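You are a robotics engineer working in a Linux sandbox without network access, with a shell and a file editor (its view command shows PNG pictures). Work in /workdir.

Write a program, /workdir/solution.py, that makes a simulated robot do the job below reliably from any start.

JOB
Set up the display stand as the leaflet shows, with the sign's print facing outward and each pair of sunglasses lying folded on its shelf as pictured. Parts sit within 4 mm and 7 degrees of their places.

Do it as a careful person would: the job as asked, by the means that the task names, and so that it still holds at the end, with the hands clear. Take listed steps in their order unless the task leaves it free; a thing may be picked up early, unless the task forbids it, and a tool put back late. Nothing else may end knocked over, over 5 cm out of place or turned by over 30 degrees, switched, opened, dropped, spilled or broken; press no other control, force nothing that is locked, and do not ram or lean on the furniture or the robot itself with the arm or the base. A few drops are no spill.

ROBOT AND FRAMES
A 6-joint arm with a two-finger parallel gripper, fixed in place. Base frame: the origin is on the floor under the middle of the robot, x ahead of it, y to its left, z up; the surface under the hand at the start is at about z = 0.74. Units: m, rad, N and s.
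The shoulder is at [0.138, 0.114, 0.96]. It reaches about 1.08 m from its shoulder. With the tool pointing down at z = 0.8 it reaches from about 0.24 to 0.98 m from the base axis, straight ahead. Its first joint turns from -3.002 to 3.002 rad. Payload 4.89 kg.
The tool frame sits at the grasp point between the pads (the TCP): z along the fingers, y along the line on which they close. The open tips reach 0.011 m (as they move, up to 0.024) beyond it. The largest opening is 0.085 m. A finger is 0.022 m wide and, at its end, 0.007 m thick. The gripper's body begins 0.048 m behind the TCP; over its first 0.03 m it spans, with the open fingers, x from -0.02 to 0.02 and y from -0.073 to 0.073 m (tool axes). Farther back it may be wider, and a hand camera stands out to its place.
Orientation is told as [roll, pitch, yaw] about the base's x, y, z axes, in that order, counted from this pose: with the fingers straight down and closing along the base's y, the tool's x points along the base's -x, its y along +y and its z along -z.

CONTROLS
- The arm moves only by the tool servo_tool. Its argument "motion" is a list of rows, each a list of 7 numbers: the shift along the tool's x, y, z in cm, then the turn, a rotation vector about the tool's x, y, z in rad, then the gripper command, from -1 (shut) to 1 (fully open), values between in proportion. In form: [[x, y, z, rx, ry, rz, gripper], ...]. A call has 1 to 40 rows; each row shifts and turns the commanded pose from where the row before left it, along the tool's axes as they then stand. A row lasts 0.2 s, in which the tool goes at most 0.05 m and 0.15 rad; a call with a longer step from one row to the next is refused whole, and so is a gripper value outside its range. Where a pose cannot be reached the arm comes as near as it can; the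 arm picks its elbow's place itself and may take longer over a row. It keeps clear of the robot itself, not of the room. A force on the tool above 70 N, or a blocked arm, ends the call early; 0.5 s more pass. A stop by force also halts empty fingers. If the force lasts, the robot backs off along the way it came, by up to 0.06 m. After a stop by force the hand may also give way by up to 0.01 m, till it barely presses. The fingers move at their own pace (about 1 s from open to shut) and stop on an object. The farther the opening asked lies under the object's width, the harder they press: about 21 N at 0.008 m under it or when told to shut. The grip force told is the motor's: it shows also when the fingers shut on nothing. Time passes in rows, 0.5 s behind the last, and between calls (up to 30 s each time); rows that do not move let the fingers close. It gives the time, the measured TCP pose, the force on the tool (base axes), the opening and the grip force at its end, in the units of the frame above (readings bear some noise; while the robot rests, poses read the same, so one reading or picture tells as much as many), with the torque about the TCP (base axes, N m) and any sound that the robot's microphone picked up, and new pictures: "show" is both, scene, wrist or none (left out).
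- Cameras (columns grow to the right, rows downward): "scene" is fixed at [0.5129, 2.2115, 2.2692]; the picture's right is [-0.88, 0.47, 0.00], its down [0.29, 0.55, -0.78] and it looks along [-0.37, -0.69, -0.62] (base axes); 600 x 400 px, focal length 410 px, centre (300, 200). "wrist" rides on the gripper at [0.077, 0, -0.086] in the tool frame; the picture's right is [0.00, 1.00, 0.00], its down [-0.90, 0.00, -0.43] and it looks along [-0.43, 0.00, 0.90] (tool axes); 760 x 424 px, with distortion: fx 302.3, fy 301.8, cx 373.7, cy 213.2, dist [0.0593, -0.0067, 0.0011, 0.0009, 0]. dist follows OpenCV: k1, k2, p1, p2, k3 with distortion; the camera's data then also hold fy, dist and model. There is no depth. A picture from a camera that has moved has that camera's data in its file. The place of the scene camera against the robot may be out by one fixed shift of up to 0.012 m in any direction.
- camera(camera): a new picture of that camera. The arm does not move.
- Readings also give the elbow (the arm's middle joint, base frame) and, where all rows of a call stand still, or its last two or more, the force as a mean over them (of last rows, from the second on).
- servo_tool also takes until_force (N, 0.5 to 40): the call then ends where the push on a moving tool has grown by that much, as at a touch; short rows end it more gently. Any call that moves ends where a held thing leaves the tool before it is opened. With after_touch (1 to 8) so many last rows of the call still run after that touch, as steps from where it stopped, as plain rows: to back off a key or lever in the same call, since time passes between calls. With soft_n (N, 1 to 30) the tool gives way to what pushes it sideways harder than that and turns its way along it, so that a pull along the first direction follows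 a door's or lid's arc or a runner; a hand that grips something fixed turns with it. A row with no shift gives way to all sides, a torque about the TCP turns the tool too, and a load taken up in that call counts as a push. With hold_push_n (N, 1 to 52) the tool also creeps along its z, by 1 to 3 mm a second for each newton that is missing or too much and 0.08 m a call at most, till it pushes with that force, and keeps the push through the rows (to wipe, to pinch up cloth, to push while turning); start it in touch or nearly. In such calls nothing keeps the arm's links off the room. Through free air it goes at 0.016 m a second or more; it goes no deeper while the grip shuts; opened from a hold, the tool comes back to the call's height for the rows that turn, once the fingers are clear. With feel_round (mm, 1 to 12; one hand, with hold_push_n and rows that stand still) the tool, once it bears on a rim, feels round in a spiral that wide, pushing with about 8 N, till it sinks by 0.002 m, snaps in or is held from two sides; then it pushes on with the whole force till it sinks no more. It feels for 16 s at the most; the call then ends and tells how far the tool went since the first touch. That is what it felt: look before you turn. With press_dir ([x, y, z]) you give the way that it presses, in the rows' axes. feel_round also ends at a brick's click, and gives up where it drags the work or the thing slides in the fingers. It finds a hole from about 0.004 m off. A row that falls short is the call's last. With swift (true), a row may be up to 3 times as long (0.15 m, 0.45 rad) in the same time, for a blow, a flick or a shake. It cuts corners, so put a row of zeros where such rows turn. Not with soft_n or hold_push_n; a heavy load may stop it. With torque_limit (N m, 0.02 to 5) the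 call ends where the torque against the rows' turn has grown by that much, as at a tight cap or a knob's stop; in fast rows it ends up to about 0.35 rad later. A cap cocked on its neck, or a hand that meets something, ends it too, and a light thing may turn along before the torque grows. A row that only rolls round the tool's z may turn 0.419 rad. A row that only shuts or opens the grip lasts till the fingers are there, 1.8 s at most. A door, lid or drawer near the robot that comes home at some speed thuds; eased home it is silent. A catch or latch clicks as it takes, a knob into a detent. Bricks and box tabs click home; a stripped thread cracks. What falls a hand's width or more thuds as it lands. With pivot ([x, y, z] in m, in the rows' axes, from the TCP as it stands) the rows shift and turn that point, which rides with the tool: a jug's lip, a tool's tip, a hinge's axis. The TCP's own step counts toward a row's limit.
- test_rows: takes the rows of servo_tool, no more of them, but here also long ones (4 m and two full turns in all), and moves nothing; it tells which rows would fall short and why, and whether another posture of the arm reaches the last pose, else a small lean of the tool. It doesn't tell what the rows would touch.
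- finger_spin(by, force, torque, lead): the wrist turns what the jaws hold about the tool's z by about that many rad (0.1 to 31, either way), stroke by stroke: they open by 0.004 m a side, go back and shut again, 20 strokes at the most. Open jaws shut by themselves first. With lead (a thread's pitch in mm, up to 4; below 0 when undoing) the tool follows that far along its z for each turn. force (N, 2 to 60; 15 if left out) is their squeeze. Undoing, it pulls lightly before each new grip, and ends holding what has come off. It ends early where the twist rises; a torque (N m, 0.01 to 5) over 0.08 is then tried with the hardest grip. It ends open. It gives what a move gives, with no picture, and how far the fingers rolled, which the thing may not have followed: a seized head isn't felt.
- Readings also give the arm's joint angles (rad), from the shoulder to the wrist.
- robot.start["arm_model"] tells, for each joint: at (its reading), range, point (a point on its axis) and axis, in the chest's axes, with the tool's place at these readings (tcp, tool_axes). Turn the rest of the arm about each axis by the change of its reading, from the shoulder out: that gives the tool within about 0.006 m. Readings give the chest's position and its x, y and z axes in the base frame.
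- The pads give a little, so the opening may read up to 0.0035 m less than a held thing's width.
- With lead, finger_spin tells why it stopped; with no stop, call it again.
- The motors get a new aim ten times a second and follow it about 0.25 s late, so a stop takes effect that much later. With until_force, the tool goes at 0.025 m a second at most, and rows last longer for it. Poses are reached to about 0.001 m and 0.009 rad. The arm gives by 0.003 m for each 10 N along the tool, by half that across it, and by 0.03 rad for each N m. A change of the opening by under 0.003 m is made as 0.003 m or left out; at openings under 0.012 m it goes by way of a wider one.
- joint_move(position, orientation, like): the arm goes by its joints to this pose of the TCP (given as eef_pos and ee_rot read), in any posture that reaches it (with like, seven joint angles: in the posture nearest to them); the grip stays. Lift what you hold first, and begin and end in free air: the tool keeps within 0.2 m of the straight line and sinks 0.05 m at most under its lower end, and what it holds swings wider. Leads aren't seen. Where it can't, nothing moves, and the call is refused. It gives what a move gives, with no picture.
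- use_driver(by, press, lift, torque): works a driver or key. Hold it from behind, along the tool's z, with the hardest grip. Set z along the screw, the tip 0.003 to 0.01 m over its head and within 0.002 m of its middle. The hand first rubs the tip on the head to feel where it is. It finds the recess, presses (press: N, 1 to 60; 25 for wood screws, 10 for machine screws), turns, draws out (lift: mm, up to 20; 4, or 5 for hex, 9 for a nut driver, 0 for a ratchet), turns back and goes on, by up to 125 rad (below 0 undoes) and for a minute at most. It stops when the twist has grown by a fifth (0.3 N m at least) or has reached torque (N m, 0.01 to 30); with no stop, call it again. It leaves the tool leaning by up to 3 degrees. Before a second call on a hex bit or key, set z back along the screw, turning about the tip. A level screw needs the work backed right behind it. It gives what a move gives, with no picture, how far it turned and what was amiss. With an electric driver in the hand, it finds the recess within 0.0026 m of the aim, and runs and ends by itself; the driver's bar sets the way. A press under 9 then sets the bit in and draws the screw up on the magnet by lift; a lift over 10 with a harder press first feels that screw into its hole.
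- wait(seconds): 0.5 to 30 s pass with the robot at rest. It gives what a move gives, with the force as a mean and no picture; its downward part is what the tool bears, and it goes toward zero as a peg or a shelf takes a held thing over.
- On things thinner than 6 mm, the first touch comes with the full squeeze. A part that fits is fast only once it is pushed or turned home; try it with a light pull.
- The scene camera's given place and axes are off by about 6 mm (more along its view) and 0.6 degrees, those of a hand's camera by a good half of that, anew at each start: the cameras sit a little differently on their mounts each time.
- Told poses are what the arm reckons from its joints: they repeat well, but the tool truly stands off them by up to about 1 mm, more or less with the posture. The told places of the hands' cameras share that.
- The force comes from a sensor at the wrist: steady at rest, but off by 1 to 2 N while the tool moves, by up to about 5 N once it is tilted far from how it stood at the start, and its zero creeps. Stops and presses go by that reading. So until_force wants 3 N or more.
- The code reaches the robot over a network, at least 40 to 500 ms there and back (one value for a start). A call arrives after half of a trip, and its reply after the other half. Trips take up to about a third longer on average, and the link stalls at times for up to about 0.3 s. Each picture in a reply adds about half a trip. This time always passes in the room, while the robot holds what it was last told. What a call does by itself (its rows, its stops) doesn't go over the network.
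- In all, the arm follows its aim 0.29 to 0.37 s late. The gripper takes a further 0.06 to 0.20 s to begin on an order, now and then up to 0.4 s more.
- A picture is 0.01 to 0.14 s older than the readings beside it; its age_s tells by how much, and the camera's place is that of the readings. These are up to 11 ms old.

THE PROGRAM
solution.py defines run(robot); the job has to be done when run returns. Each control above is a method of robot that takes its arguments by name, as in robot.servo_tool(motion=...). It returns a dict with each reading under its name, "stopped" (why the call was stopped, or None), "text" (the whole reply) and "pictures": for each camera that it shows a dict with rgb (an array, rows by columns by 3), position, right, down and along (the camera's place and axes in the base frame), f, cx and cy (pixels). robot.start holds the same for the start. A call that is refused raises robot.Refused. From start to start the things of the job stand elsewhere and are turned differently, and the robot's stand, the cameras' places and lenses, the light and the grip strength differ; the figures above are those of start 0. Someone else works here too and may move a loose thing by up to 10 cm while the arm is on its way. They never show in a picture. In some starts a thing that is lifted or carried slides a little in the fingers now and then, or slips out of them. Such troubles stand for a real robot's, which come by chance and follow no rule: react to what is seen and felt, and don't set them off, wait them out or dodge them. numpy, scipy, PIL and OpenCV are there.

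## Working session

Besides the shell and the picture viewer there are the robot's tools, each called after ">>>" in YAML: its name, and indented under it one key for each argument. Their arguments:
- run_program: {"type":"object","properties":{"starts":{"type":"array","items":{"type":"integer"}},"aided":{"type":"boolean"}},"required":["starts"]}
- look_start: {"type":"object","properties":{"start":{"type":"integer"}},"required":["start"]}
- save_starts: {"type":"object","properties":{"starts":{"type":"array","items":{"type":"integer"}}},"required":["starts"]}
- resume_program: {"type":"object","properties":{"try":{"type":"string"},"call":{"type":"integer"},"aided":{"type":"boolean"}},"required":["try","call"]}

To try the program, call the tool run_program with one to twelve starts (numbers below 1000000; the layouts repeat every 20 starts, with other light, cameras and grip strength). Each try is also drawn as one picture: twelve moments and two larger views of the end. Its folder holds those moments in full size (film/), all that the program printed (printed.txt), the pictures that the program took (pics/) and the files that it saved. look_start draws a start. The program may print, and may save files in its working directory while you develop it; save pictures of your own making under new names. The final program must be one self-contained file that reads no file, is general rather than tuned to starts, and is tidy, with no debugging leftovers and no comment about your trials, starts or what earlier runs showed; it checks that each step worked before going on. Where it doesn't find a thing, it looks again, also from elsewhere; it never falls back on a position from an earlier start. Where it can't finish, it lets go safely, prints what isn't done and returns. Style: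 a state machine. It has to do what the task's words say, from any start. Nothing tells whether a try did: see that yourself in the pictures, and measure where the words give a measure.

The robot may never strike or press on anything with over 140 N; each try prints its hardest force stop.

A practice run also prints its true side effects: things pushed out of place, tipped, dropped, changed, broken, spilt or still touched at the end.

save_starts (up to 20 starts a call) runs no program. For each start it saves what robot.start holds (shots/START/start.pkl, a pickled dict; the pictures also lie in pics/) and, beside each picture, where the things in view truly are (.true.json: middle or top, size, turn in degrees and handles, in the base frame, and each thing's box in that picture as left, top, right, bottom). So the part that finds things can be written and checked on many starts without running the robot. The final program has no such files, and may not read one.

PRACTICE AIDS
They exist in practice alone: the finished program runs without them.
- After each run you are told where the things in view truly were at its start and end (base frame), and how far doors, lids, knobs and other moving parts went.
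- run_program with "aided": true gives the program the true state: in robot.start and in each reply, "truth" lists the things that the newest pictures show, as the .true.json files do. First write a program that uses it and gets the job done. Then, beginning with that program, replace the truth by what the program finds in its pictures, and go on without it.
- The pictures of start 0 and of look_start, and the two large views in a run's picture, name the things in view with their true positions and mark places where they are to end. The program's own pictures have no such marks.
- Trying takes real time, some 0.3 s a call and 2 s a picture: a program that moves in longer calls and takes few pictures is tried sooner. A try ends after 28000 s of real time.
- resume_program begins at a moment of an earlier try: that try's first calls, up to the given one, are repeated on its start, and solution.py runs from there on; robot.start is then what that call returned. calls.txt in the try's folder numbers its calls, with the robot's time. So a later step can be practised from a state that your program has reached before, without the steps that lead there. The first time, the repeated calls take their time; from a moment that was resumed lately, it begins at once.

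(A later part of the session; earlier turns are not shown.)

```bash
cd /workdir && cat src/c_models.py
```

```text
# ---------------------------------------------------------------- the parts

TABLE = 0.74
TRAY_FLOOR = 0.745
BASE_TOP = 0.768


def spots(xs, ys, zs):
    """A grid of points, from millimetres."""
    return np.array([[x, y, z] for x in xs for y in ys for z in zs], float) * MM


def loop_edges(corners, step, hollow=False, shade=ANY):
    """The upper edge of a wall that runs anticlockwise through the corners (millimetres)."""
    corners = np.asarray(corners, float) * MM
    points, ways = [], []
    for a, b in zip(corners, np.roll(corners, -1, 0)):
        count = max(1, round(np.linalg.norm(b - a) / step))
        points += [a + (b - a) * (i + 0.5) / count for i in range(count)]
        ways += [unit(b - a)] * count
    return Edges(points, ways, UP, unit(np.cross(ways, UP)) * (-1 if hollow else 1), shade)


def rounded(corners):
    """A closed line with twice the corners, on a smooth curve through the given ones."""
    ahead, beyond, behind = (np.roll(corners, step, 0) for step in (-1, -2, 1))
    return np.stack([corners, (9 * (corners + ahead) - beyond - behind) / 16], 1).reshape(-1, 3)


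def oblong(x, y, z, length, width, radius=0):
    """Corners of a level oblong, which may be rounded."""
    corners = []
    for quarter, (i, j) in enumerate(((1, 1), (-1, 1), (-1, -1), (1, -1))):
        for angle in (np.linspace(0, 1, 4 if radius else 1) + quarter) * np.pi / 2:
            corners.append([x + i * (length / 2 - radius) + radius * np.cos(angle),
                            y + j * (width / 2 - radius) + radius * np.sin(angle), z])
    return corners


def box_edges(box, counts, shade=ANY, bevel=0.0):
    """The outline of a block, with so many points on each edge along x, y and z; its upright ends may be bevelled."""
    parts, size = [], box.high - box.low
    for axis, count in enumerate(counts):
        a, b = (axis + 1) % 3, (axis + 2) % 3
        for i in (-1, 1):
            for j in (-1, 1):
                points = np.tile((box.low + box.high) / 2, (count, 1))
                points[:, axis] += np.linspace(-1, 1, count) * max(size[axis] / 2 - 2 * MM, 0.5 * MM)
                points[:, [a, b]] += (size[[a, b]] - bevel * (axis != 2)) * [i / 2, j / 2]
                parts.append(Edges(points, np.eye(3)[axis], i * np.eye(3)[a], j * np.eye(3)[b], shade, True))
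    return sum(parts[1:], parts[0]).at(box.pose)


def bar(start, end, width, thickness):
    """A flat bar between two points (millimetres)."""
    way, length = unit(end - start), np.linalg.norm(end - start)
    across = unit(np.cross(UP, way))
    pose = frame(start * MM, np.stack([way, across, np.cross(way, across)], 1))
    return block((0, length), (-width / 2, width / 2), (-thickness / 2, thickness / 2)).at(pose)


class Grip:
    """A way to take a part: the tool's pose in the part's frame, and the openings before, on and after it.

    A grip on a fallen part does not lead to the seat: the part is set down on the table, at the roll with which it
    lands. With a pivot it lands on that far edge first, and is then laid over it like a page.
    """

    def __init__(self, tips, rot, openings, cost=0.0, lands=None, pivot=None):
        self.opening, self.width, self.release = np.array(openings) * MM
        self.pose = frame(np.array(tips) * MM - rot[:, 2] * tip_reach(self.width), rot)
        self.cost, self.lands, self.pivot = cost, lands, pivot

    def squared(self, hold):
        """A part's pose in the tool's frame after the pads have centred it and turned it flat against them."""
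        pitch = rotvec(hold[:3, :3] @ self.pose[:3, :3])[1]
        rot = turn(y=pitch) @ self.pose[:3, :3].T
        return frame(carry(hold, self.pose[:3, 3]) * [1, 0, 1] - rot @ self.pose[:3, 3], rot)

    def landing(self, rest, hold):
        """The tool's poses that leave the part in this rest. Over a pivot, the part swivels between the pads."""
        if self.pivot is None:
            return [rest @ inverse(hold)]
        edge = carry(rest, np.array(self.pivot) * MM)
        axis, raised = unit(np.cross(rest[:3, 3] - edge, UP)), edge[2] - TABLE
        pinch, steep, poses = [-8 * MM, 0, tip_reach(self.width) - 3 * MM], 72 * DEG, []
        for angle in np.linspace(steep, raised / abs(self.pivot[0] * MM) + 3 * DEG, 9):
            tool = shifted(swung(rest, edge, axis * angle), -UP * raised) @ inverse(hold)
            swivel = tool[:3, 1] * np.sign(tool[:3, 1] @ axis) * 1.4 * (steep - angle)
            poses.append(swung(tool, carry(tool, pinch), swivel))
        return poses


def from_above(count):
    return [turn(z=2 * np.pi * i / count) @ FINGERS_DOWN for i in range(count)]


def aslant(corner, up, side, tilt=50):
    """Fingertips and axes of a hand that leans to one side, camera uppermost, with its pads' lowest corner there."""
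    sine, cosine = np.sin(tilt * DEG), np.cos(tilt * DEG)
    x, z = np.array([[sine, -cosine], [-cosine, -sine]]) @ [up, side]
    return np.add(corner, 11 * x), np.stack([x, np.cross(z, x), z], 1)


def pinches(site, up, along, depth, openings, lands, banks=(0, -15, 15, -30, 30)):
    """Grips that fetch a part out of a tight place: across one site on it, with the hand leaning every way."""
    grips = []
    for end, tilt, bank in product((1, -1), (0, 25, 50), banks):
        tips, rot = aslant(np.multiply(up, -depth), up, np.multiply(along, end), tilt)
        spin = turn(*np.multiply(along, bank * DEG))
        grips.append(Grip(site + spin @ tips, spin @ rot, openings, 6 + tilt / 50 + abs(bank) / 10, lands))
    return grips


class Fall:
    """A way in which a part may come to lie, rolled about its x. On its edge, it can be tipped upright.

    Screens are the boxes with which the part hides its own edges, and par is the share of the rest that stand out.
    """

    play = (4, 4, 3, 7, 4, 7)

    def __init__(self, roll, marks, edges, grips=(), screens=(), on_edge=False, par=1.0):
        self.lean, self.on_edge, self.par = turn(x=roll * DEG), on_edge, par
        self.marks, self.edges, self.grips, self.screens = marks, edges, grips, screens


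class Part:
    """A thing on the table. Its frame lies in its middle, with z up as it stands in the display.

    It rides with its holder, which is the hand, the base, or None while it lies loose. Twins counts the turns about
    z that leave it the same, and depth is how far it sinks into its seat. Marks are the cues to search for, and
    rests the poses in which it is laid out. Play is how far a loose one may lie off the pose found, along,
    across and up, and slack how far a held one may lie off its grip, in the tool's axes (millimetres and degrees).
    Proof is the share of its edges that a close picture has to confirm.
    """

    twins = 1
    depth = 0
    proof = 0.6
    lean = np.eye(3)
    on_edge = False
    par = 1.0
    play = (4, 4, 2, 0, 0, 8)
    slack = (0.6, 0.5, 0.6, 0.5, 0.6, 0.6)
    falls = screens = ()
    support = tray = holder = local = last = None

    @property
    def pose(self):
        return self.local if self.holder is None else self.holder.pose @ self.local

    def put(self, pose, holder=None):
        """Notes where the part is; None if that is not known."""
        self.holder, self.local = holder, pose if holder is None else inverse(holder.pose) @ pose
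        self.last = self.last if pose is None else pose

    def solids(self):
        return [] if self.local is None else [box.at(self.pose) for box in self.boxes]

    def heights(self, pose):
        """The heights of its lowest and highest corners in this pose."""
        corners = np.concatenate([carry(pose, box.corners()) for box in self.boxes])
        return corners[:, 2].min(), corners[:, 2].max()

    def alike(self, pose):
        """The poses in which the part looks as it does in this one."""
        return [pose @ frame(rot=turn(z=2 * np.pi * i / self.twins)) for i in range(self.twins)]

    def way(self, pose):
        """The marks, edges, play and grips for this pose: the part's own while it is upright, else a fall's."""
        return max([self, *self.falls], key=lambda way: pose[2, :3] @ way.lean[2])

    def lying(self, floor, span, step, lean=np.eye(3)):
        """Its poses on a floor, at some lean and turned about the vertical in steps (degrees)."""
        height = floor - self.heights(frame(rot=lean))[0]
        return [frame(UP * height, turn(z=angle * DEG) @ lean) for angle in np.arange(0, span, step)]

    def corrected(self, pose, views):
        """The pose, with what the outline alone leaves open."""
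        return pose


class Base(Part):
    name = "base"
    HOLES = {"short": (-56, -50), "medium": (56, 4), "tall": (-56, 58)}
    SLOT = (66, -62)
    TOP = 14

    def __init__(self):
        self.boxes = [block((-110, 110), (-90, 90), (-14, 14))]
        self.edges = loop_edges(oblong(0, 0, self.TOP, 219.5, 179.5, 12), 12 * MM)
        self.edges += loop_edges(oblong(*self.SLOT, self.TOP, 71.5, 6.2), 6 * MM, True, BRIGHTER)
        for hole in self.HOLES.values():
            self.edges += loop_edges(oblong(*hole, self.TOP, 13, 13), 4 * MM, True, BRIGHTER)
        around = np.concatenate([spots((-122, 122), range(-75, 76, 30), [-6]),
                                 spots(range(-90, 91, 30), (-102, 102), [-6])])
        holes = np.concatenate([spots([x], [y], [self.TOP]) for x, y in self.HOLES.values()]
                               + [spots((40, 66, 92), [self.SLOT[1]], [self.TOP])])
        self.marks = [("walnut", spots((-100, -70, -30, 10, 40, 70, 100), (-80, -30, 25, 80), [self.TOP])),
                      ("not walnut", around), ("dark", holes)]
        self.rests = self.lying(TABLE, 360, 4)


class Leaflet(Part):
    """The leaflet is a tent card; its frame lies in the middle of the front's lower edge."""

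    name = "leaflet"

    def __init__(self):
        lean = frame(rot=turn(x=-26.8 * DEG))
        self.boxes = [block((-212, 212), (-2, 30), (0, 297)).at(lean), block((-212, 212), (110, 200), (0, 240))]
        rows = [*range(0, 100, 9), 297]
        self.strips = [block((-212, 212), (0, 2), span).at(lean) for span in zip(rows, rows[1:])]
        self.edges = loop_edges(oblong(0, 148.5, 0, 420, 297), 12 * MM, shade=BRIGHTER).at(lean @ frame(rot=turn(x=np.pi / 2)))
        margin = np.concatenate([spots(range(-200, 201, 40), [0], [8]), spots((-202, 202), [0], range(30, 151, 30))])
        self.marks = [("white", carry(lean, margin)), ("not white", spots(range(-200, 201, 40), [-12], [0])),
                      ("not white", carry(lean, spots((-224, 224), [0], range(0, 121, 30))))]
        self.rests = [frame(UP * TABLE, turn(z=angle * DEG)) for angle in range(0, 360, 3)]


class Tray(Part):
    """Its frame lies on the table under its middle; fittings are the blocks that stand in it."""

    def __init__(self, fittings):
        self.edges = box_edges(block((-125, 125), (-135, 135), (0, 11)), (25, 27, 0), YELLOWER)
        rims = [block((121 * side, 125 * side), (-135, 135), (0, 11)) for side in (1, -1)]
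        rims += [block((-125, 125), (131 * side, 135 * side), (0, 11)) for side in (1, -1)]
        self.boxes = [block((-125, 125), (-135, 135), (0, 5))] + rims + fittings


class PostTray(Tray):
    name = "post tray"
    HOLDERS = {"short": (-95, -83), "medium": (-95, 0), "tall": (-95, 83)}

    def __init__(self):
        holders = [block((x - 12, x + 12), (y - 12, y + 12), (5, 23)) for x, y in self.HOLDERS.values()]
        rails = [block((x - 3, x + 3), (y - 15, y + 15), (5, 20)) for x in (-25, 85) for y in (-83, 0, 83)]
        super().__init__(holders + rails)


class SampleTray(Tray):
    name = "sample tray"
    HOLDER = (95, 0)

    def __init__(self):
        super().__init__([block((87, 103), (-40, 40), (5, 19))])


class Post(Part):
    twins = 4
    depth = 20 * MM
    proof = 0.45

    def __init__(self, base, tray, size, length):
        self.name, self.support, self.tray, self.top = size + " post", base, tray, length / 2
        top = self.top
        self.place = frame(np.array([*base.HOLES[size], base.TOP + top]) * MM - UP * self.depth)
        self.home = frame(np.array([*tray.HOLDERS[size], 5 + top]) * MM)
        self.boxes = [block((-6, 6), (-6, 6), (-top, top))]
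        self.edges = box_edges(self.boxes[0], (6, 6, 8 + length // 20), YELLOWER, 0.7 * MM)
        self.marks = [("yellow", spots([0], [0], np.linspace(24 - top, top - 3, 6))),
                      ("yellow", spots([0], [0], (top - 11, top - 3))),
                      ("not yellow", spots([0], [0], (top + 18, top + 26))),
                      ("not yellow", spots((-14, 14), (-14, 14), (top - 4, 24 - top)))]
        self.rests = self.lying(TRAY_FLOOR, 90, 30)
        openings = 44, 12, 34
        self.grips = [Grip((0, 0, max(top - 33, 27 - top)), rot, openings) for rot in from_above(4)]
        marks = [("yellow", spots([0], [3], np.linspace(3 - top, top - 3, 8))),
                 ("yellow", spots([0], [3], (4 - top, top - 4))),
                 ("not yellow", spots([0], [0], (-top - 10, top + 10))),
                 ("not yellow", spots((-16, 16), [0], (5 - top, 0, top - 5)))]
        grips = [Grip(*aslant((0, y, z * end), (0, 1, 0), UP * end, tilt), (opening, 12, 34), cost + more, roll)
                 for end, upright in ((1, 0), (-1, 180))
                 for y, opening, more in ((-4, 34, 0), (-4, 22, 0.5), (-1, 34, 1), (-1, 22, 1.5))
                 for z, tilt, cost, roll in ((0, 50, 0, upright), (top / 2, 50, 1, upright),
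                                             (0, 0, 5, 90), (top - 4, 0, 6, 90))]
        self.falls = [Fall(90, marks, box_edges(self.boxes[0], (4, 4, 8 + length // 10), YELLOWER), grips)]

    def seat(self):
        return self.support.pose @ self.place

    def corrected(self, pose, views):
        """The pose, turned as its holder is while it stands in the tray."""
        if self.tray.pose is None or gap(pose, self.tray.pose @ self.home)[0] > 8 * MM:
            return pose
        return frame(pose[:3, 3], self.tray.pose[:3, :3])


class Sign(Part):
    """The print is on the upper half of the face towards -y."""

    name = "sign"
    depth = 20 * MM
    slack = (0.8, 0.5, 0.6, 0.5, 1, 1.5)

    def __init__(self, base, tray):
        self.support, self.tray = base, tray
        self.place = frame(np.array([*base.SLOT, base.TOP + 31]) * MM - UP * self.depth)
        self.home = frame(np.array([*tray.HOLDER, 36]) * MM, turn(z=np.pi / 2))
        self.boxes = [block((-35, 35), (-2.5, 2.5), (-31, 31))]
        dark, glossy = (box_edges(self.boxes[0], (14, 2, 14), shade) for shade in (DARKER, ANY))
        top = dark.points[:, 2] > 30 * MM
        self.edges = dark.only(~top) + glossy.only(top)
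        face = spots((-28, -14, 0, 14, 28), [0], (-10, 2, 14, 26))
        self.marks = [("black", face), ("black", face), ("not black", spots((-47, 47), [0], (-10, 10, 28))),
                      ("not black", spots((-25, 0, 25), (-30, 30), (-10, 28)))]
        self.rests = self.lying(TRAY_FLOOR, 180, 7.5)
        openings = 85, 70, 82
        self.grips = [Grip((0, 0, 1), turn(z=side * np.pi / 2) @ FINGERS_DOWN, openings, cost)
                      for side, cost in ((1, 0), (-1, 1))]
        around = np.concatenate([spots((-42, 42), [0], (-24, 0, 24)), spots((-28, 0, 28), [0], (-38, 38))])
        marks = [("black", spots((-30, -15, 0, 15, 30), [0], (-26, -13, 0, 13, 26))), ("not black", around)]
        self.falls = [Fall(180, [(cue, -points) for cue, points in self.marks], self.edges,
                           [Grip(*aslant((0, -9, 9), -UP, (0, -1, 0)), openings, 0, -90)])]
        for side in (-1, 1):
            up, roll = np.array([0, side, 0]), 90 * side
            grips = [Grip(*aslant(-2 * up + UP * z * end, up, UP * end), (78, 70, 82), cost + abs(z) / 15, lands)
                     for end, cost, lands in ((1, 0, 0), (-1, 3 * (side < 0), 180)) for z in (0, 15)]
            grips += [Grip(*aslant(-2 * up + along * offset, up, along, 0), (width + 8, width, width + 12), 5, roll)
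                      for along, width in ((UP, 70), (-UP, 70), (AHEAD, 62), (-AHEAD, 62))
                      for offset in (-10, 11, 32)]
            self.falls.append(Fall(roll, marks, glossy, grips))

    def seat(self):
        return self.support.pose @ self.place

    def corrected(self, pose, views):
        """The pose, or that half turn of it which has the print where the views show fine bright lines."""
        poses = [pose @ frame(rot=np.diag(signs)) for signs in ((1, 1, 1), (-1, -1, 1), (-1, 1, -1), (1, -1, -1))]
        votes = [0.05 * way[2, 2] + 0.02 * (way is poses[0]) for way in poses]
        for number, way in enumerate(poses):
            lines = [carry(way, spots(range(-26, 27, 2), [-2.5], rows)) for rows in ((19, 17, 15), (-4, -6, -8))]
            for view in views:
                seen = view.sees(lines[0], view.load) & view.sees(lines[1], view.load)
                if unit(view.eye - way[:3, 3]) @ way[:3, 1] < -0.2 and seen.mean() > 0.3:
                    ink, blank = (view.sample(view.cue("print"), view.project(line[seen])[None]).mean()
                                  for line in lines)
                    votes[number] += np.clip(ink - blank - 0.2, -0.2, 0.4)
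        return poses[int(np.argmax(votes))]


class Shelf(Part):
    twins = 2
    depth = 14 * MM
    play = (4, 4, 3, 5, 3, 8)

    def __init__(self, post):
        self.name, self.support = "shelf for the " + post.name, post
        self.boxes = [block((-79, 79), (-24, 24), (4, 11)), block((-9, 9), (-9, 9), (-11, 4))]
        self.edges = outline = box_edges(self.boxes[0], (18, 9, 1), BRIGHTER)
        for end in (1, -1):
            rim_foot = spots([77 * end], np.linspace(-19, 19, 12), [7.8])
            self.edges += Edges(rim_foot, (0, 1, 0), (-end, 0, -0.6), -UP, DARKER)
        self.mouth = loop_edges(oblong(0, 0, 11, 12.6, 12.6), 3 * MM, True, BRIGHTER).at(frame(rot=turn(x=np.pi)))
        self.marks = [("white", spots((-70, -45, -15, 15, 45, 70), (-16, 0, 16), [11])),
                      ("not white", spots((-88, 88), (-16, 0, 16), [11])),
                      ("not white", spots(range(-70, 71, 28), (-33, 33), [11]))]
        self.rests = self.lying(TRAY_FLOOR, 180, 4)
        self.grips = [Grip((x, 0, z), rot, (opening, 48, 62), abs(x) / 30 + cost)
                      for rot in from_above(2) for x in (0, -20, 20, -40, 40)
                      for z, opening, cost in ((-3, 66, 0), (-3, 57, 0.3), (2, 56, 0.8), (5.5, 56, 1.1))]
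        self.grips += [Grip(*aslant((x * end, 0, z), UP, (end, 0, 0), tilt), (opening, 48, 62), 4 + tilt / 50, 0)
                       for end in (1, -1) for z, opening in ((0, 62), (3, 55))
                       for x, tilt in ((74, 0), (-52, 0), (66, 25), (30, 25), (-30, 25), (66, 50), (30, 50), (-30, 50))]
        grips = [Grip(*aslant((x * end, 0, 10), -UP, (end, 0, 0), tilt), (opening, 48, 66), cost, roll, pivot)
                 for end in (1, -1) for opening in (62, 56)
                 for x, tilt, cost, roll, pivot in ((58, 50, 0, 0, (-79 * end, 0, 4)), (45, 0, 5, 180, None),
                                                    (-23, 0, 5, 180, None))]
        grips += pinches(UP * -4, -UP, AHEAD, 4, (30, 18, 34), 180) + pinches(UP * -4, -UP, LEFT, 4, (30, 18, 34), 180)
        self.falls = [Fall(180, self.marks, outline + self.mouth, grips)]
        self.falls += [Fall(roll, self.marks, outline, on_edge=True) for roll in (45, -45)]

    def seat(self):
        post = self.support
        return frame(carry(post.pose, UP * (post.top - 4) * MM), post.support.pose[:3, :3])

    def corrected(self, pose, views):
        """The pose, or the plate turned over in its place, by whether the socket's mouth shows on top."""
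        down, up = sorted((pose, pose @ frame(UP * 15 * MM, turn(x=np.pi))), key=lambda way: way[2, 2])
        hits = [trace.hits() for trace in (Trace(view, self.mouth, down, (), 5) for view in views) if trace.count]
        if sum(map(len, hits)) < 12:
            return pose
        return down if np.concatenate(hits).mean() > 0.4 else up


class Glasses(Part):
    """Folded, lenses up, the brow towards +y. A model is the outline of one lens, the height of the middle over the
    floor with lenses up and with lenses down, and the bend and the width of an arm."""

    SLIM = ([[63.0, 1.0, 0.4], [63.4, 9.1, 2.8], [57.9, 16.0, 5.8], [45.8, 18.2, 7.4], [36.0, 18.3, 8.6],
             [26.7, 17.1, 8.4], [16.8, 14.4, 8.0], [10.3, 8.5, 6.2], [10.7, 1.0, 3.9], [13.8, -5.5, 2.0],
             [17.9, -11.9, -0.1], [25.4, -17.1, -2.2], [36.0, -18.1, -3.0], [46.9, -17.5, -3.8],
             [58.0, -14.6, -4.2], [62.3, -6.8, -2.2]], 18, 4.6, (31, 9.5), 5.5)
    BOLD = ([[59.5, 1.0, 2.3], [60.2, 8.2, 4.2], [56.3, 14.5, 6.9], [45.1, 16.3, 9.3], [36.0, 16.5, 10.6],
             [27.3, 15.9, 10.8], [17.8, 13.9, 10.7], [9.9, 8.6, 8.9], [9.2, 1.0, 6.6], [12.4, -5.9, 4.2],
             [16.4, -13.0, 2.0], [24.3, -18.7, -0.2], [36.0, -18.9, -0.3], [47.6, -18.5, -2.2],
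             [55.8, -13.2, -1.6], [58.2, -5.6, 0.5]], 20, 6.5, (35, 6.5), 8)
    SHADES = {"yellow": (0.55, 0.35, -0.75, 0), "teal": (-0.8, 0.45, 0.45, 0), "pink": (0.85, -0.5, -0.05, 0)}
    FORWARD = 4.4
    RAKE = 19
    play = (4, 4, 3, 4, 3, 8)
    slack = (1.5, 1.5, 1.5, 3, 3, 2)

    def __init__(self, shelf, colour, model):
        lens, self.below, front, bend, width = model
        self.name, self.support, shade = colour + " sunglasses", shelf, self.SHADES[colour]
        self.boxes = [block((-72, 72), (-20, 20), (-self.below, -5.5)),
                      block((-72, 72), (-21, 21), (-3, front)).at(frame(rot=turn(x=self.RAKE * DEG)))]
        lens = rounded(np.array(lens))
        left, right = (loop_edges(outline, 10 * MM, True, shade) for outline in (lens, (lens * [-1, 1, 1])[::-1]))
        self.edges = lenses = left + right
        rim = (lenses.points - lenses.others * 1.5 * MM)[::4]
        self.marks = [(colour, np.concatenate([rim, spots((-68, 68), [13], [0]), spots([0], [7], [8])])),
                      ("dark", (lenses.points + lenses.others * 7 * MM)[::4]),
                      ("not " + colour, spots((-36, 36), [0], [4]))]
        self.rests = self.lying(TRAY_FLOOR, 360, 5)
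        self.grips = [Grip((x, 0, z - self.below), rot, (60, 41, 56), float(x * rot[0, 0] < 0) + cost)
                      for x in (-36, 36) for rot in from_above(2) for z, cost in ((7, 0), (15, 4))]
        self.grips += [Grip(*aslant((x * end, 0, 7 - self.below), UP, (end, 0, 0), tilt), (opening, 41, 56), 5, 0)
                       for end in (1, -1) for opening in (56, 49)
                       for x, tilt in ((47, 0), (-25, 0), (40, 25), (-32, 25), (34, 50))]
        for x in (-38, 38):
            self.grips += pinches((x, 0, front - 3), UP, AHEAD, 8, (52, 41, 56), 0, (15, 30))
        self.grips += pinches((0, 3, front), UP, AHEAD, 8, (36, 17, 36), 0)

        raked = turn(x=self.RAKE * DEG)
        normal = raked[:, 2]
        backs = Edges(lenses.points - UP * 3 * MM, lenses.ways, -UP, lenses.others, shade)
        arms = []
        for side, height in ((1, 1), (-1, 6)):
            corners = np.array([[69, 15, 9 + height / 3], [-bend[0], bend[1], height], [-66, -11, 2]])
            corners = corners * [side, 1, 1] - UP * self.below
            arms += [bar(start, end, width, 3) for start, end in zip(corners, corners[1:])]
        along = np.concatenate([carry(arm.pose, np.linspace(0, arm.high * [1, 0, 0], 4)) for arm in arms])
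        around = np.concatenate([spots((-84, 84), [0], [-5]), spots((-45, 0, 45), (-30, 30), (-26, 16))])
        marks = [(colour, along), (colour, rim), ("not " + colour, around)]
        prone = 180 - self.RAKE
        grips = [Grip(*aslant(normal * (front - 1) + (x * end, 0, 0), -normal, (end, 0, 0), tilt), (opening, 43, 60), *rest)
                 for end in (1, -1) for opening, more in ((58, 0), (50, 1))
                 for x, tilt, *rest in ((45, 50, more, 0, (-72 * end, 0, -12)), (47, 0, 5 + more, prone),
                                        (-25, 0, 5 + more, prone))]
        for x in (-22, 0, 22):
            grips += pinches((x, bend[1] + 1.5, 4 - self.below), -normal, AHEAD, 7, (26, width + 1.5, 30), prone)
        self.falls = [Fall(prone, marks, backs, grips, [arm.grown(1.5 * MM) for arm in arms])]

        inward = unit(np.cross(normal, lenses.ways))
        edges = [box_edges(arm, (round(arm.high[0] / 0.008), 0, 0), shade) for arm in arms]
        for face, points in ((normal, lenses.points), (-normal, lenses.points - normal * 3.5 * MM)):
            edges += [Edges(points, lenses.ways, face, inward, shade),
                      Edges(points - inward * 3.5 * MM, lenses.ways, face, -inward, shade, True)]
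        screens = [block((17 * side, 55 * side), (-14, 14), (front - 4, front - 3)).at(frame(rot=raked)) for side in (1, -1)]
        for roll, up in ((65, raked[:, 1]), (-88, -raked[:, 1])):
            grips = [grip for x in (-45, -28, 28, 45)
                     for grip in pinches((x, 0, front - 3) + 17 * up, up, AHEAD, 8, (18, 4.5, 22), roll)]
            self.falls.append(Fall(roll, marks, sum(edges[1:], edges[0]), grips, screens, on_edge=True, par=0.7))

    def seat(self):
        level = frame(self.support.pose[:3, 3], self.support.seat()[:3, :3])
        return level @ frame(np.array([0, -self.FORWARD, 8 + self.below]) * MM)
```

```bash
cd /workdir && cat src/d_arm.py && sed -n 1,330p src/e_job.py
```

```text
# ---------------------------------------------------------------- the arm

SHOULDER = np.array([0.06, 0.0, 0.96])
PAN_LIMIT = -1.84
WRIST_RANGE = 2.95
FULL_STRETCH = 0.8


def wrist(pose):
    """The first joint's angle at a tool pose, and the middles of the wrist's joints, from the forearm on."""
    last = carry(pose, -UP * 0.242)
    pan = heading(last - SHOULDER) - np.arcsin(min(1.0, 0.134 / np.hypot(*(last - SHOULDER)[:2])))
    side = np.array([-np.sin(pan), np.cos(pan), 0])
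    middle = last - 0.1 * unit(np.cross(pose[:3, 2], side))
    return pan, np.array([middle - 0.134 * side, middle, last])


def posture(pose):
    """The first and the last joint's angle at a tool pose, and how far upper arm and forearm stretch for it."""
    pan, (first, middle, last) = wrist(pose)
    link = last - middle
    return pan, np.arctan2(pose[:3, 1] @ link, -pose[:3, 0] @ link), np.linalg.norm(first - SHOULDER)


def tool_angles(pose):
    """Roll, pitch and yaw of a tool pose, the yaw counted on the side that the wrist can reach."""
    angles = Rotation.from_matrix(pose[:3, :3] @ FINGERS_DOWN).as_euler("xyz")
    pan, twist, _ = posture(pose)
    angles[2] = pan - twist + wrap(angles[2] - pan + twist)
    return angles


def between(start, end, shares):
    """Tool poses at these shares of the straight way from one pose to another."""
    first, last = tool_angles(start), tool_angles(end)
    return [frame(start[:3, 3] + (end - start)[:3, 3] * share,
                  Rotation.from_euler("xyz", first + (last - first) * share).as_matrix() @ FINGERS_DOWN)
            for share in shares]


def viewpoint(target, distance, yaw, tilt):
    """The tool pose from which the camera looks at a point, tilted so far from straight down."""
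    rot = turn(z=yaw) @ turn(y=25.4 * DEG - tilt) @ FINGERS_DOWN
    return frame(target - rot @ carry(CAMERA_MOUNT, UP * distance), rot)


class Arm:
    """Moves the tool. Rows add up on the commanded pose, which the rounded readings only scatter about."""

    def __init__(self, robot):
        self.robot, self.reading = robot, robot.start
        self.camera = Camera()
        self.command = 1.0
        self.aim, self.samples = self.pose, 1
        self.keep_within([], [np.zeros(2)], 2.0)

    @property
    def pose(self):
        return tool_pose(self.reading)

    @property
    def opening(self):
        return min(self.reading["grip_width"], MAX_OPENING)

    @property
    def weight(self):
        return -self.reading["ft_force"][2]

    def keep_within(self, places, middles, radius):
        """Takes it that walls may stand anywhere outside these places and the circles round these middles."""
        angles = np.arange(0, 360, 15) * DEG
        circle = radius * np.stack([np.cos(angles), np.sin(angles)], 1)
        self.walls = ConvexHull(np.concatenate([*places, *(middle + circle for middle in middles)])).equations

    def confined(self, pose):
        """The pose, drawn away from the robot's body, from the walls and from full stretch as far as needed."""
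        for _ in range(6):
            pan, _, stretch = posture(pose)
            points = np.concatenate([wrist(pose)[1], carry(pose, [[0, 0, 0], [0.04, 0, -0.1]])])
            depths = (points[:, :2] @ self.walls[:, :2].T + self.walls[:, 2]).max(0) + 0.1
            if pan > PAN_LIMIT and stretch < FULL_STRETCH and depths.max() < 0:
                break
            pose = shifted(pose, -max(0.0, depths.max()) * np.array([*self.walls[depths.argmax(), :2], 0]))
            pose = shifted(pose, -max(0.0, stretch - FULL_STRETCH) * unit(pose[:3, 3] * [1, 1, 0]))
            pose = swung(pose, SHOULDER, UP * max(0.0, PAN_LIMIT - pan))
        return pose

    def send(self, rows, **options):
        """Runs rows of shifts (m) and turns; tells whether they ran to their end."""
        for first in range(0, len(rows), 40):
            some = np.array(rows[first:first + 40], float)
            motion = [[*(row[:3] * 100).tolist(), *row[3:].tolist(), self.command] for row in some]
            self.reading = self.robot.servo_tool(motion=motion, **options)
            for row in some:
                self.aim = self.aim @ frame(row[:3], turn(*row[3:]))
            done = not self.reading["stopped"] and "out of reach" not in self.reading["text"]
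            distance, angle = gap(self.aim, self.pose)
            if not done or distance > 3 * MM or angle > 1.2 * DEG:
                self.aim, self.samples = self.pose, 1
            elif some.any():
                self.samples = min(self.samples + 1, 4)
                off = inverse(self.aim) @ self.pose
                self.aim = self.aim @ frame(off[:3, 3] / self.samples, turn(*rotvec(off[:3, :3]) / self.samples))
            if not done:
                return False
        return True

    def move(self, *poses, speed=0.2, **options):
        """Goes through the poses in straight lines, easing in and out of each."""
        rows, here = [], self.aim
        for pose in poses:
            eighths = between(here, pose, np.linspace(0, 1, 9))
            distance, angle = 8 * np.max([gap(a, b) for a, b in zip(eighths, eighths[1:])], 0)
            steps = max(distance / (0.2 * speed), angle / 0.14)
            pace = np.ones(max(1, int(np.ceil(steps))))
            if steps > 1 and speed > 0.05:
                pace = np.concatenate([[0.3, 0.7], pace[1:], [0.7, 0.3]])
            for ahead in map(self.confined, between(here, pose, np.cumsum(pace) / pace.sum())):
                count = int(np.max(np.divide(gap(here, ahead), (0.046, 0.145)))) + 1
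                for there in between(here, ahead, np.arange(1, count + 1) / count):
                    step = inverse(here) @ there
                    rows.append([*step[:3, 3], *rotvec(step[:3, :3])])
                    here = there
        return self.send(rows, **options)

    def rise(self, height, speed=0.1, **options):
        return self.move(shifted(self.aim, UP * height), speed=speed, **options)

    def set_opening(self, width):
        command = float(np.clip(2 * width / MAX_OPENING - 1, -1, 1))
        if command != self.command:
            self.command = command
            self.send([np.zeros(6)])

    def look(self, load):
        self.send([np.zeros(6)], show="wrist")
        return View(self.camera, self.reading, load)
# ---------------------------------------------------------------- the job

class Hand:
    """The room that the hand takes at some opening, as points in the tool's frame."""

    def __init__(self, opening):
        self.fingers = np.concatenate([box.skin(5 * MM) for box in finger_boxes(opening) + [knuckle_box(opening)]])
        self.body = np.concatenate([box.skin(12 * MM) for box in BODY_BOXES])


def clearance(points, solids):
    """How far the points keep from the solids and the table."""
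    near = [box for box in solids if box.distance(points[::1 + len(points) // 300]).min() < 0.08]
    return min([points[:, 2].min() - TABLE] + [box.distance(points).min() for box in near])


class Job:
    """The state machine: each state is a method that gives the next one."""

    def __init__(self, robot):
        self.arm = Arm(robot)
        self.base, self.leaflet = Base(), Leaflet()
        self.trays = [PostTray(), SampleTray()]
        self.posts = [Post(self.base, self.trays[0], size, length)
                      for size, length in (("short", 50), ("medium", 85), ("tall", 120))]
        self.sign = Sign(self.base, self.trays[1])
        self.shelves = [Shelf(post) for post in self.posts]
        self.glasses = [Glasses(shelf, colour, model) for shelf, colour, model in zip(
            self.shelves, ("yellow", "teal", "pink"), (Glasses.SLIM, Glasses.BOLD, Glasses.SLIM))]
        self.parts = self.posts + [self.sign] + self.shelves + self.glasses
        self.part = self.grip = self.twin = self.hold = self.unladen = self.clearings = None
        self.views, self.snags = [], []
        self.tries, self.hands = {}, {}

    def run(self):
        state = self.find_base
        while state:
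            try:
                state = state()
            except self.arm.robot.Refused:
                state = self.give_up if self.may_try("refused", 1) else None

    # ------------------------------------------------------------ book-keeping

    def may_try(self, step, limit):
        """Counts a try of a step for the present part, and tells whether it is within the limit."""
        key = step, self.part
        self.tries[key] = self.tries.get(key, 0) + 1
        return self.tries[key] <= limit

    def hand(self, opening):
        key = round(opening / MM)
        if key not in self.hands:
            self.hands[key] = Hand(key * MM)
        return self.hands[key]

    def solids(self, *but):
        things = [self.base, self.leaflet] + self.trays + self.parts
        return [box for thing in things if thing not in but for box in thing.solids()]

    def columns(self, *but):
        """What is in the way of something that comes down from above."""
        return [box.column() for box in self.solids(self.leaflet, *but)] + self.leaflet.solids()

    def mounted(self):
        return [part for part in self.parts if part.holder is self.base]

    def due(self):
        """The part of the leaflet's next step."""
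        return next((part for part in self.parts if part.holder is not self.base), None)

    def held(self):
        return next((part for part in self.parts if part.holder is self.arm), None)

    def load(self):
        """The held part's boxes in the tool's frame."""
        part = self.held()
        return [box.at(part.local) for box in part.boxes] if part else []

    def holding(self):
        """Whether the fingers stand at the part's width; a rough grip will do for setting it aside."""
        grip, opening = self.grip, self.arm.opening
        if grip.lands is None:
            return -3.5 * MM < opening - grip.width < 2.5 * MM
        return 0.3 * grip.width < opening < grip.opening - 3 * MM

    def goal(self):
        return self.part.alike(self.part.seat())[self.twin]

    def seated(self, part, slack=1.0):
        """Whether a part lies in its place."""
        if part.pose is None or part.support is not self.base and part.support.holder is not self.base:
            return False
        gaps = [gap(part.pose, seat) for seat in part.alike(part.seat())]
        return any(distance < 3 * MM * slack and angle < 5 * DEG * slack for distance, angle in gaps)

    # ------------------------------------------------------------ planning and moving

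    def bulk(self):
        """Points all over the hand and its load, in the tool's frame."""
        hand = self.hand(self.arm.opening)
        load = [box.grown(5 * MM).skin(6 * MM) for box in self.load()]
        return np.concatenate([hand.fingers[::3], hand.body] + load)

    def travel(self, target, speed=0.2):
        """Goes to a pose, up and over whatever is in the way."""
        start, points, solids = self.arm.aim, self.bulk(), self.solids(self.held())
        height = max(start[2, 3], target[2, 3])
        while True:
            rise, over = (shifted(pose, UP * (height - pose[2, 3])) for pose in (start, target))
            swept = [carry(self.arm.confined(pose), points) for pose in between(rise, over, np.linspace(0, 1, 14))]
            room = min(min(clearance(some, solids), some[:, 2].min() - BASE_TOP) for some in swept)
            if height > 1.15 or room > 0.012:
                break
            height += 0.01
        corners = [pose for pose in (rise, over) if min(gap(pose, start)[0], gap(pose, target)[0]) > 2 * MM]
        return self.arm.move(*corners, target, speed=speed)

    def cost(self, pose, opening, columns):
        """How awkward it is to come straight down to a tool pose; from 20 on it cannot be done."""
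        hand, twist, lean = self.hand(opening), posture(pose)[1], np.pi - slant(pose)
        if (abs(twist) > WRIST_RANGE - 0.5 * lean or lean > 68 * DEG or self.arm.confined(pose) is not pose
                or clearance(wrist(pose)[1], columns) < 0.06):
            return 100.0
        room = min(clearance(carry(pose, hand.fingers), columns), clearance(carry(pose, hand.body), columns) - 4 * MM)
        return np.interp(room / MM, (-20, -2.5, 0, 5), (60, 20, 3, 0)) + 0.2 * abs(twist)

    def plan(self, part, pose, *but):
        """The cost of the best grip on a part in this pose, that grip, and the seat's twin that goes with it."""
        around, beside = self.columns(part, *but) + self.snags, self.columns(part, part.support, *but)
        best = np.inf, None, 0
        for grip in sorted(part.way(pose).grips, key=lambda grip: grip.cost):
            if grip.cost >= best[0]:
                break
            cost, places = grip.cost + self.cost(pose @ grip.pose, grip.opening, around), [0]
            if cost < best[0] and grip.lands is None and part is self.due():
                places = [self.cost(seat @ grip.pose, grip.release, beside) for seat in part.alike(part.seat())]
            if cost + min(places) < best[0]:
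                best = cost + min(places), grip, int(np.argmin(places))
        return best

    def blocker(self, cost):
        """The loose shelf or pair of sunglasses that does most to make the part's best grip so costly, if any."""
        part = self.part
        near = [other for other in self.shelves + self.glasses if other is not part and other.holder is None
                and other.pose is not None and gap(other.pose, part.pose)[0] < 0.16]
        costs = [self.plan(part, part.pose, other)[0] + 0.2 * self.plan(other, other.pose)[0] for other in near]
        return near[np.argmin(costs)] if near and min(costs) < cost - 3 else None

    def in_the_open(self, part):
        """Whether a part lies on the table or a tray, with room all round to fall over."""
        lowest = part.heights(part.pose)[0]
        points = np.concatenate([box.grown(0.035).skin(0.01) for box in part.solids()])
        return lowest < TRAY_FLOOR + 4 * MM and clearance(points[points[:, 2] > lowest + 4 * MM], self.columns(part)) > 0

    def way_out(self):
        """The shortest level shift that brings the held part out from under whatever hangs over it."""
        load = np.concatenate([box.grown(-MM).skin(6 * MM) for box in self.part.solids()])
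        fingers = carry(self.arm.pose, self.hand(self.arm.opening).fingers)
        solids = self.solids(self.part, self.leaflet)
        over = [box.column() for box in solids if box.corners()[:, 2].min() > load[:, 2].mean()]
        ways = [turn(z=angle * DEG)[:, 0] for angle in range(0, 360, 15)] if clearance(load, over) < 0 else []
        tight = min(0.0, clearance(load, solids)) - MM
        for distance in np.arange(0.008, 0.15, 0.008):
            ways = [way for way in ways if clearance(fingers + way * distance, solids) > 0
                    and clearance(load + way * distance, solids) > tight]
            for way in ways:
                if clearance(load + way * distance, over) > 3 * MM:
                    return way * distance
        return np.zeros(3)

    def plan_landing(self):
        """A rest for the held part on a bare patch of the table, where it is easy to leave and to take again."""
        part, grip, solids = self.part, self.grip, self.columns(self.part)
        places, room = self.clearings
        room = np.min([room] + [box.distance(places) for box in solids], 0)
        far = np.maximum(np.abs(np.linalg.norm(places[:, :2], axis=1) - 0.6) - 0.14, 0)
        far += 0.6 * np.maximum(np.abs(heading(places.T)) - 65 * DEG, 0)
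        flaws = 100 * (0.12 - np.minimum(room, 0.12)) + 50 * far + 3 * np.linalg.norm(places - part.pose[:3, 3], axis=1)
        best, choice = np.inf, None
        for _ in range(4):
            place, flaw = places[flaws.argmin()], flaws.min()
            flaws[np.linalg.norm(places - place, axis=1) < 0.08] += 100
            for rest in part.lying(TABLE, 360, 20, turn(x=(grip.lands or 0) * DEG)):
                rest = shifted(rest, place * [1, 1, 0])
                cost = flaw + max(self.cost(pose, grip.release, solids) for pose in grip.landing(rest, part.local)[::4])
                if cost < best:
                    best, choice = min((best, choice), (cost + self.plan(part, rest)[0], rest), key=lambda c: c[0])
        return choice

    def set_down(self):
        """Leaves the held part on a bare patch of the table."""
        arm, part = self.arm, self.part
        rest = self.plan_landing()
        path = self.grip.landing(rest, part.local)
        note("landing", part, extra=(np.round(rest[:3, 3], 3), self.grip.lands, len(path)))
        self.travel(shifted(path[0], UP * 0.035), speed=0.15)
        if self.holding():
            arm.move(shifted(path[0], -UP * 0.015), speed=0.012, until_force=3.5)
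            note("landed", part, extra=(np.round((arm.pose - path[0])[2, 3] / MM, 1), arm.reading["ft_force"]))
        if self.holding() and len(path) > 1:
            offsets = np.linspace(arm.pose[2, 3] - path[0][2, 3], 0, len(path))
            arm.move(*[shifted(pose, UP * up) for pose, up in zip(path, offsets)][1:], speed=0.025, until_force=15)
            note("laid", part, extra=arm.reading["text"])
        part.put(part.pose if not self.holding() else rest)
        arm.set_opening(self.grip.release)
        arm.rise(0.05, speed=0.05)

    # ------------------------------------------------------------ looking

    def look(self):
        return self.arm.look(self.load())

    def view_from(self, pose):
        """A picture from this pose, or from as near it as the hand has room and reach."""
        points, solids = self.bulk(), self.solids(self.held())
        pose = self.arm.confined(pose)
        while clearance(carry(pose, points), solids) < 8 * MM and pose[2, 3] < 1.15:
            pose = self.arm.confined(shifted(pose, UP * 0.01))
        self.travel(pose)
        return self.look()

    def overlook(self, side, radius):
        """A picture from high over a place on the table."""
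        return self.view_from(viewpoint(turn(z=side) @ [radius, 0, TABLE], 0.49, side, 15 * DEG))

    def sweep(self):
        """Pictures of the table on both sides of the base."""
        sides = heading(self.base.pose[:3, 3]) + np.linspace(-40, 40, 7) * DEG
        return [self.overlook(side, radius) for side, radius in zip(sides, (0.68, 0.57) * 4)]

    def look_round(self, spot, distance=0.32):
        """Pictures of one place from four sides."""
        return [self.view_from(viewpoint(spot, distance, heading(spot) + yaw * DEG, tilt * DEG))
                for yaw, tilt in ((80, 22), (0, 25), (0, 0), (-80, 22))]

    def refit(self, part, views, leeway, pose=None, **options):
        """Fits a part; others may hide its edges, and so may the block that a post or the sign stands in."""
        pose, held = part.pose if pose is None else pose, part.holder is self.arm
        blocks = [box.grown(1.5 * MM) for box in self.solids(part, self.base, self.leaflet, self.held(), *self.trays)]
        if part.tray and not held and slant(pose) < 20 * DEG:
            foot = np.array([*pose[:2, 3], TRAY_FLOOR])
            if part.tray.pose is None or min(box.distance(foot) for box in self.base.solids() + part.tray.solids()) < MM:
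                blocks.append(Box([-0.06, -0.06, 0], [0.06, 0.06, BASE_TOP + MM], frame(foot * [1, 1, 0])))
        way = part if held else part.way(pose)
        fit = fit_pose(way.edges, pose, views, leeway, blocks, way.screens, held=held, **options)
        fit.quality, fit.latest = min(fit.quality / way.par, 1), min(fit.latest / way.par, 1)
        return fit

    def refit_loose(self, part, views, pose=None, share=1.0):
        """Fits a loose part with a share of its play; it is taken to lie flat unless it plainly leans."""
        pose = part.pose if pose is None else pose
        way = part.way(pose)
        leans = pose[2, :3] @ way.lean[2] < np.cos(3 * DEG)
        play = np.maximum(way.play, leans * np.array([0, 0, 3, 5, 5, 0])) * share
        fit = self.refit(part, views, play, pose, axes=pose[:3, :3] @ way.lean.T)
        lean = np.cross(fit.pose[:3, :3] @ way.lean[2], UP)
        if 0.01 * DEG < np.linalg.norm(lean) < 3 * DEG:
            fit = self.refit(part, views, play * (0.5, 0.5, 0.5, 0, 0, 0.5), swung(fit.pose, fit.pose[:3, 3], lean))
        fit.pose = min(part.alike(part.corrected(fit.pose, views)), key=lambda twin: gap(pose, twin)[1])
        return fit

    def refit_held(self, view):
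        """Finds how the part lies between the fingers; it is taken to have slid only where the picture says so.

        A post shows too few ends for that, so its slide is left to the touch on the base.
        """
        part, tool = self.part, self.arm.pose
        options = {"axes": tool[:3, :3], "about": carry(tool, UP * 5 * MM)}
        fit = self.refit(part, [view], part.slack, tool @ self.hold, **options)
        note("held", part, fit, tool, old=tool @ self.hold)
        if fit.quality < 0.8 and part not in self.posts:
            slim = part is self.sign
            starts = [shifted(tool @ frame(rot=turn(y=pitch * DEG)) @ self.hold, -UP * drop * MM)
                      for drop in (0, 10, 20) for pitch in ((0,) if slim else (0, -10, 10, -20, 20))]
            leeway = np.maximum(part.slack, (0, 0, 5, 0, 0, 0) if slim else (3, 0, 5, 0, 6, 0))
            slid = max((self.refit(part, [view], leeway, pose, **options) for pose in starts), key=lambda f: f.quality)
            note("  wide", part, slid, tool, old=tool @ self.hold)
            if slid.quality > max(fit.quality + 0.15, 0.7):
                fit, self.hold = slid, inverse(tool) @ slid.pose
        if fit.quality > 0.5:
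            part.put(fit.pose, self.arm)
        return fit.quality > part.proof - 0.1

    def refit_stand(self, views, pose=None, leeway=(3, 3, 0.3, 0, 0, 2)):
        """Fits the base together with what is mounted on it."""
        base, mounted = self.base, self.mounted()
        edges = sum((part.edges.at(part.local) for part in mounted), base.edges)
        own = [box.at(part.local) for part in mounted for box in part.boxes[:1 if part in self.glasses else None]]
        own = [box.grown(-0.7 * MM) for box in own + base.boxes]
        blocks = [box.grown(2 * MM) for box in self.solids(base, self.leaflet, self.held(), *self.trays, *mounted)]
        for edges in (edges, base.edges):
            fit = fit_pose(edges, base.pose if pose is None else pose, views, leeway, blocks, own)
            note("stand", base, fit)
            if fit.quality > (0.5 if gap(fit.pose, base.pose)[0] < 2 * MM else 0.65):
                base.put(fit.pose)
                return True
        return False

    def locate_stand(self, views):
        """Fits the stand where it was, or else where these views show it."""
        if self.refit_stand(views):
            return True
        marks = self.base.marks + [(part.marks[0][0], carry(part.local, part.marks[0][1])) for part in self.mounted()]
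        places = Chart(views, self.base.pose[:3, 3], 0.2, 4 * MM).search(marks, self.base.rests, 4)
        return any(self.refit_stand(views, pose, (6, 6, 0.5, 0, 0, 4)) for _, pose in places)

    def locate_tray(self, tray, views):
        """Fits a tray where it was, or else round a part that stands in it."""
        fit = Fit(None) if tray.pose is None else self.refit(tray, views, (2, 2, 0.3, 0, 0, 1))
        for part in self.parts:
            doubted = fit.quality < 0.6 and (tray.pose is None or fit.shown > 0.3)
            if doubted and part.tray is tray and part.holder is None and part.pose is not None:
                place = part.pose[:3, 3] * [1, 1, 0] + UP * (TABLE + part.home[2, 3])
                poses = [frame(place, turn(z=angle * DEG)) @ inverse(part.home) for angle in range(0, 360, 10)]
                fit = max((self.refit(tray, views[:7], (2, 2, 0.3, 0, 0, 3), pose, about=place) for pose in poses),
                          key=lambda fit: fit.quality * min(fit.shown, 0.5))
                note("found", tray, fit)
        if fit.quality >= 0.6 and fit.shown > 0.15:
            tray.put(fit.pose)

    def guesses(self, part):
        """How a loose part may lie, in rounds from likely to odd: as laid out, flat on something, leaning."""
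        yield [(part, part.rests, (1.2, 1.2, 0.2, 0, 0, 1))]
        floors = [TABLE + 3 * MM, TRAY_FLOOR + 12 * MM, BASE_TOP]
        floors += [shelf.heights(shelf.pose)[1] for shelf in self.shelves if shelf.holder is self.base]
        ways = [part, *part.falls]
        yield [(way, [rest for floor in floors for rest in part.lying(floor, 360, 6, way.lean)], 1.2) for way in ways]
        leans = [turn(*axis * angle * DEG) for axis in np.eye(3)[:2] for angle in (-40, -25, -12, 12, 25, 40)]
        yield [(way, [rest for lean in leans for floor in floors[:3:2] for rest in
```

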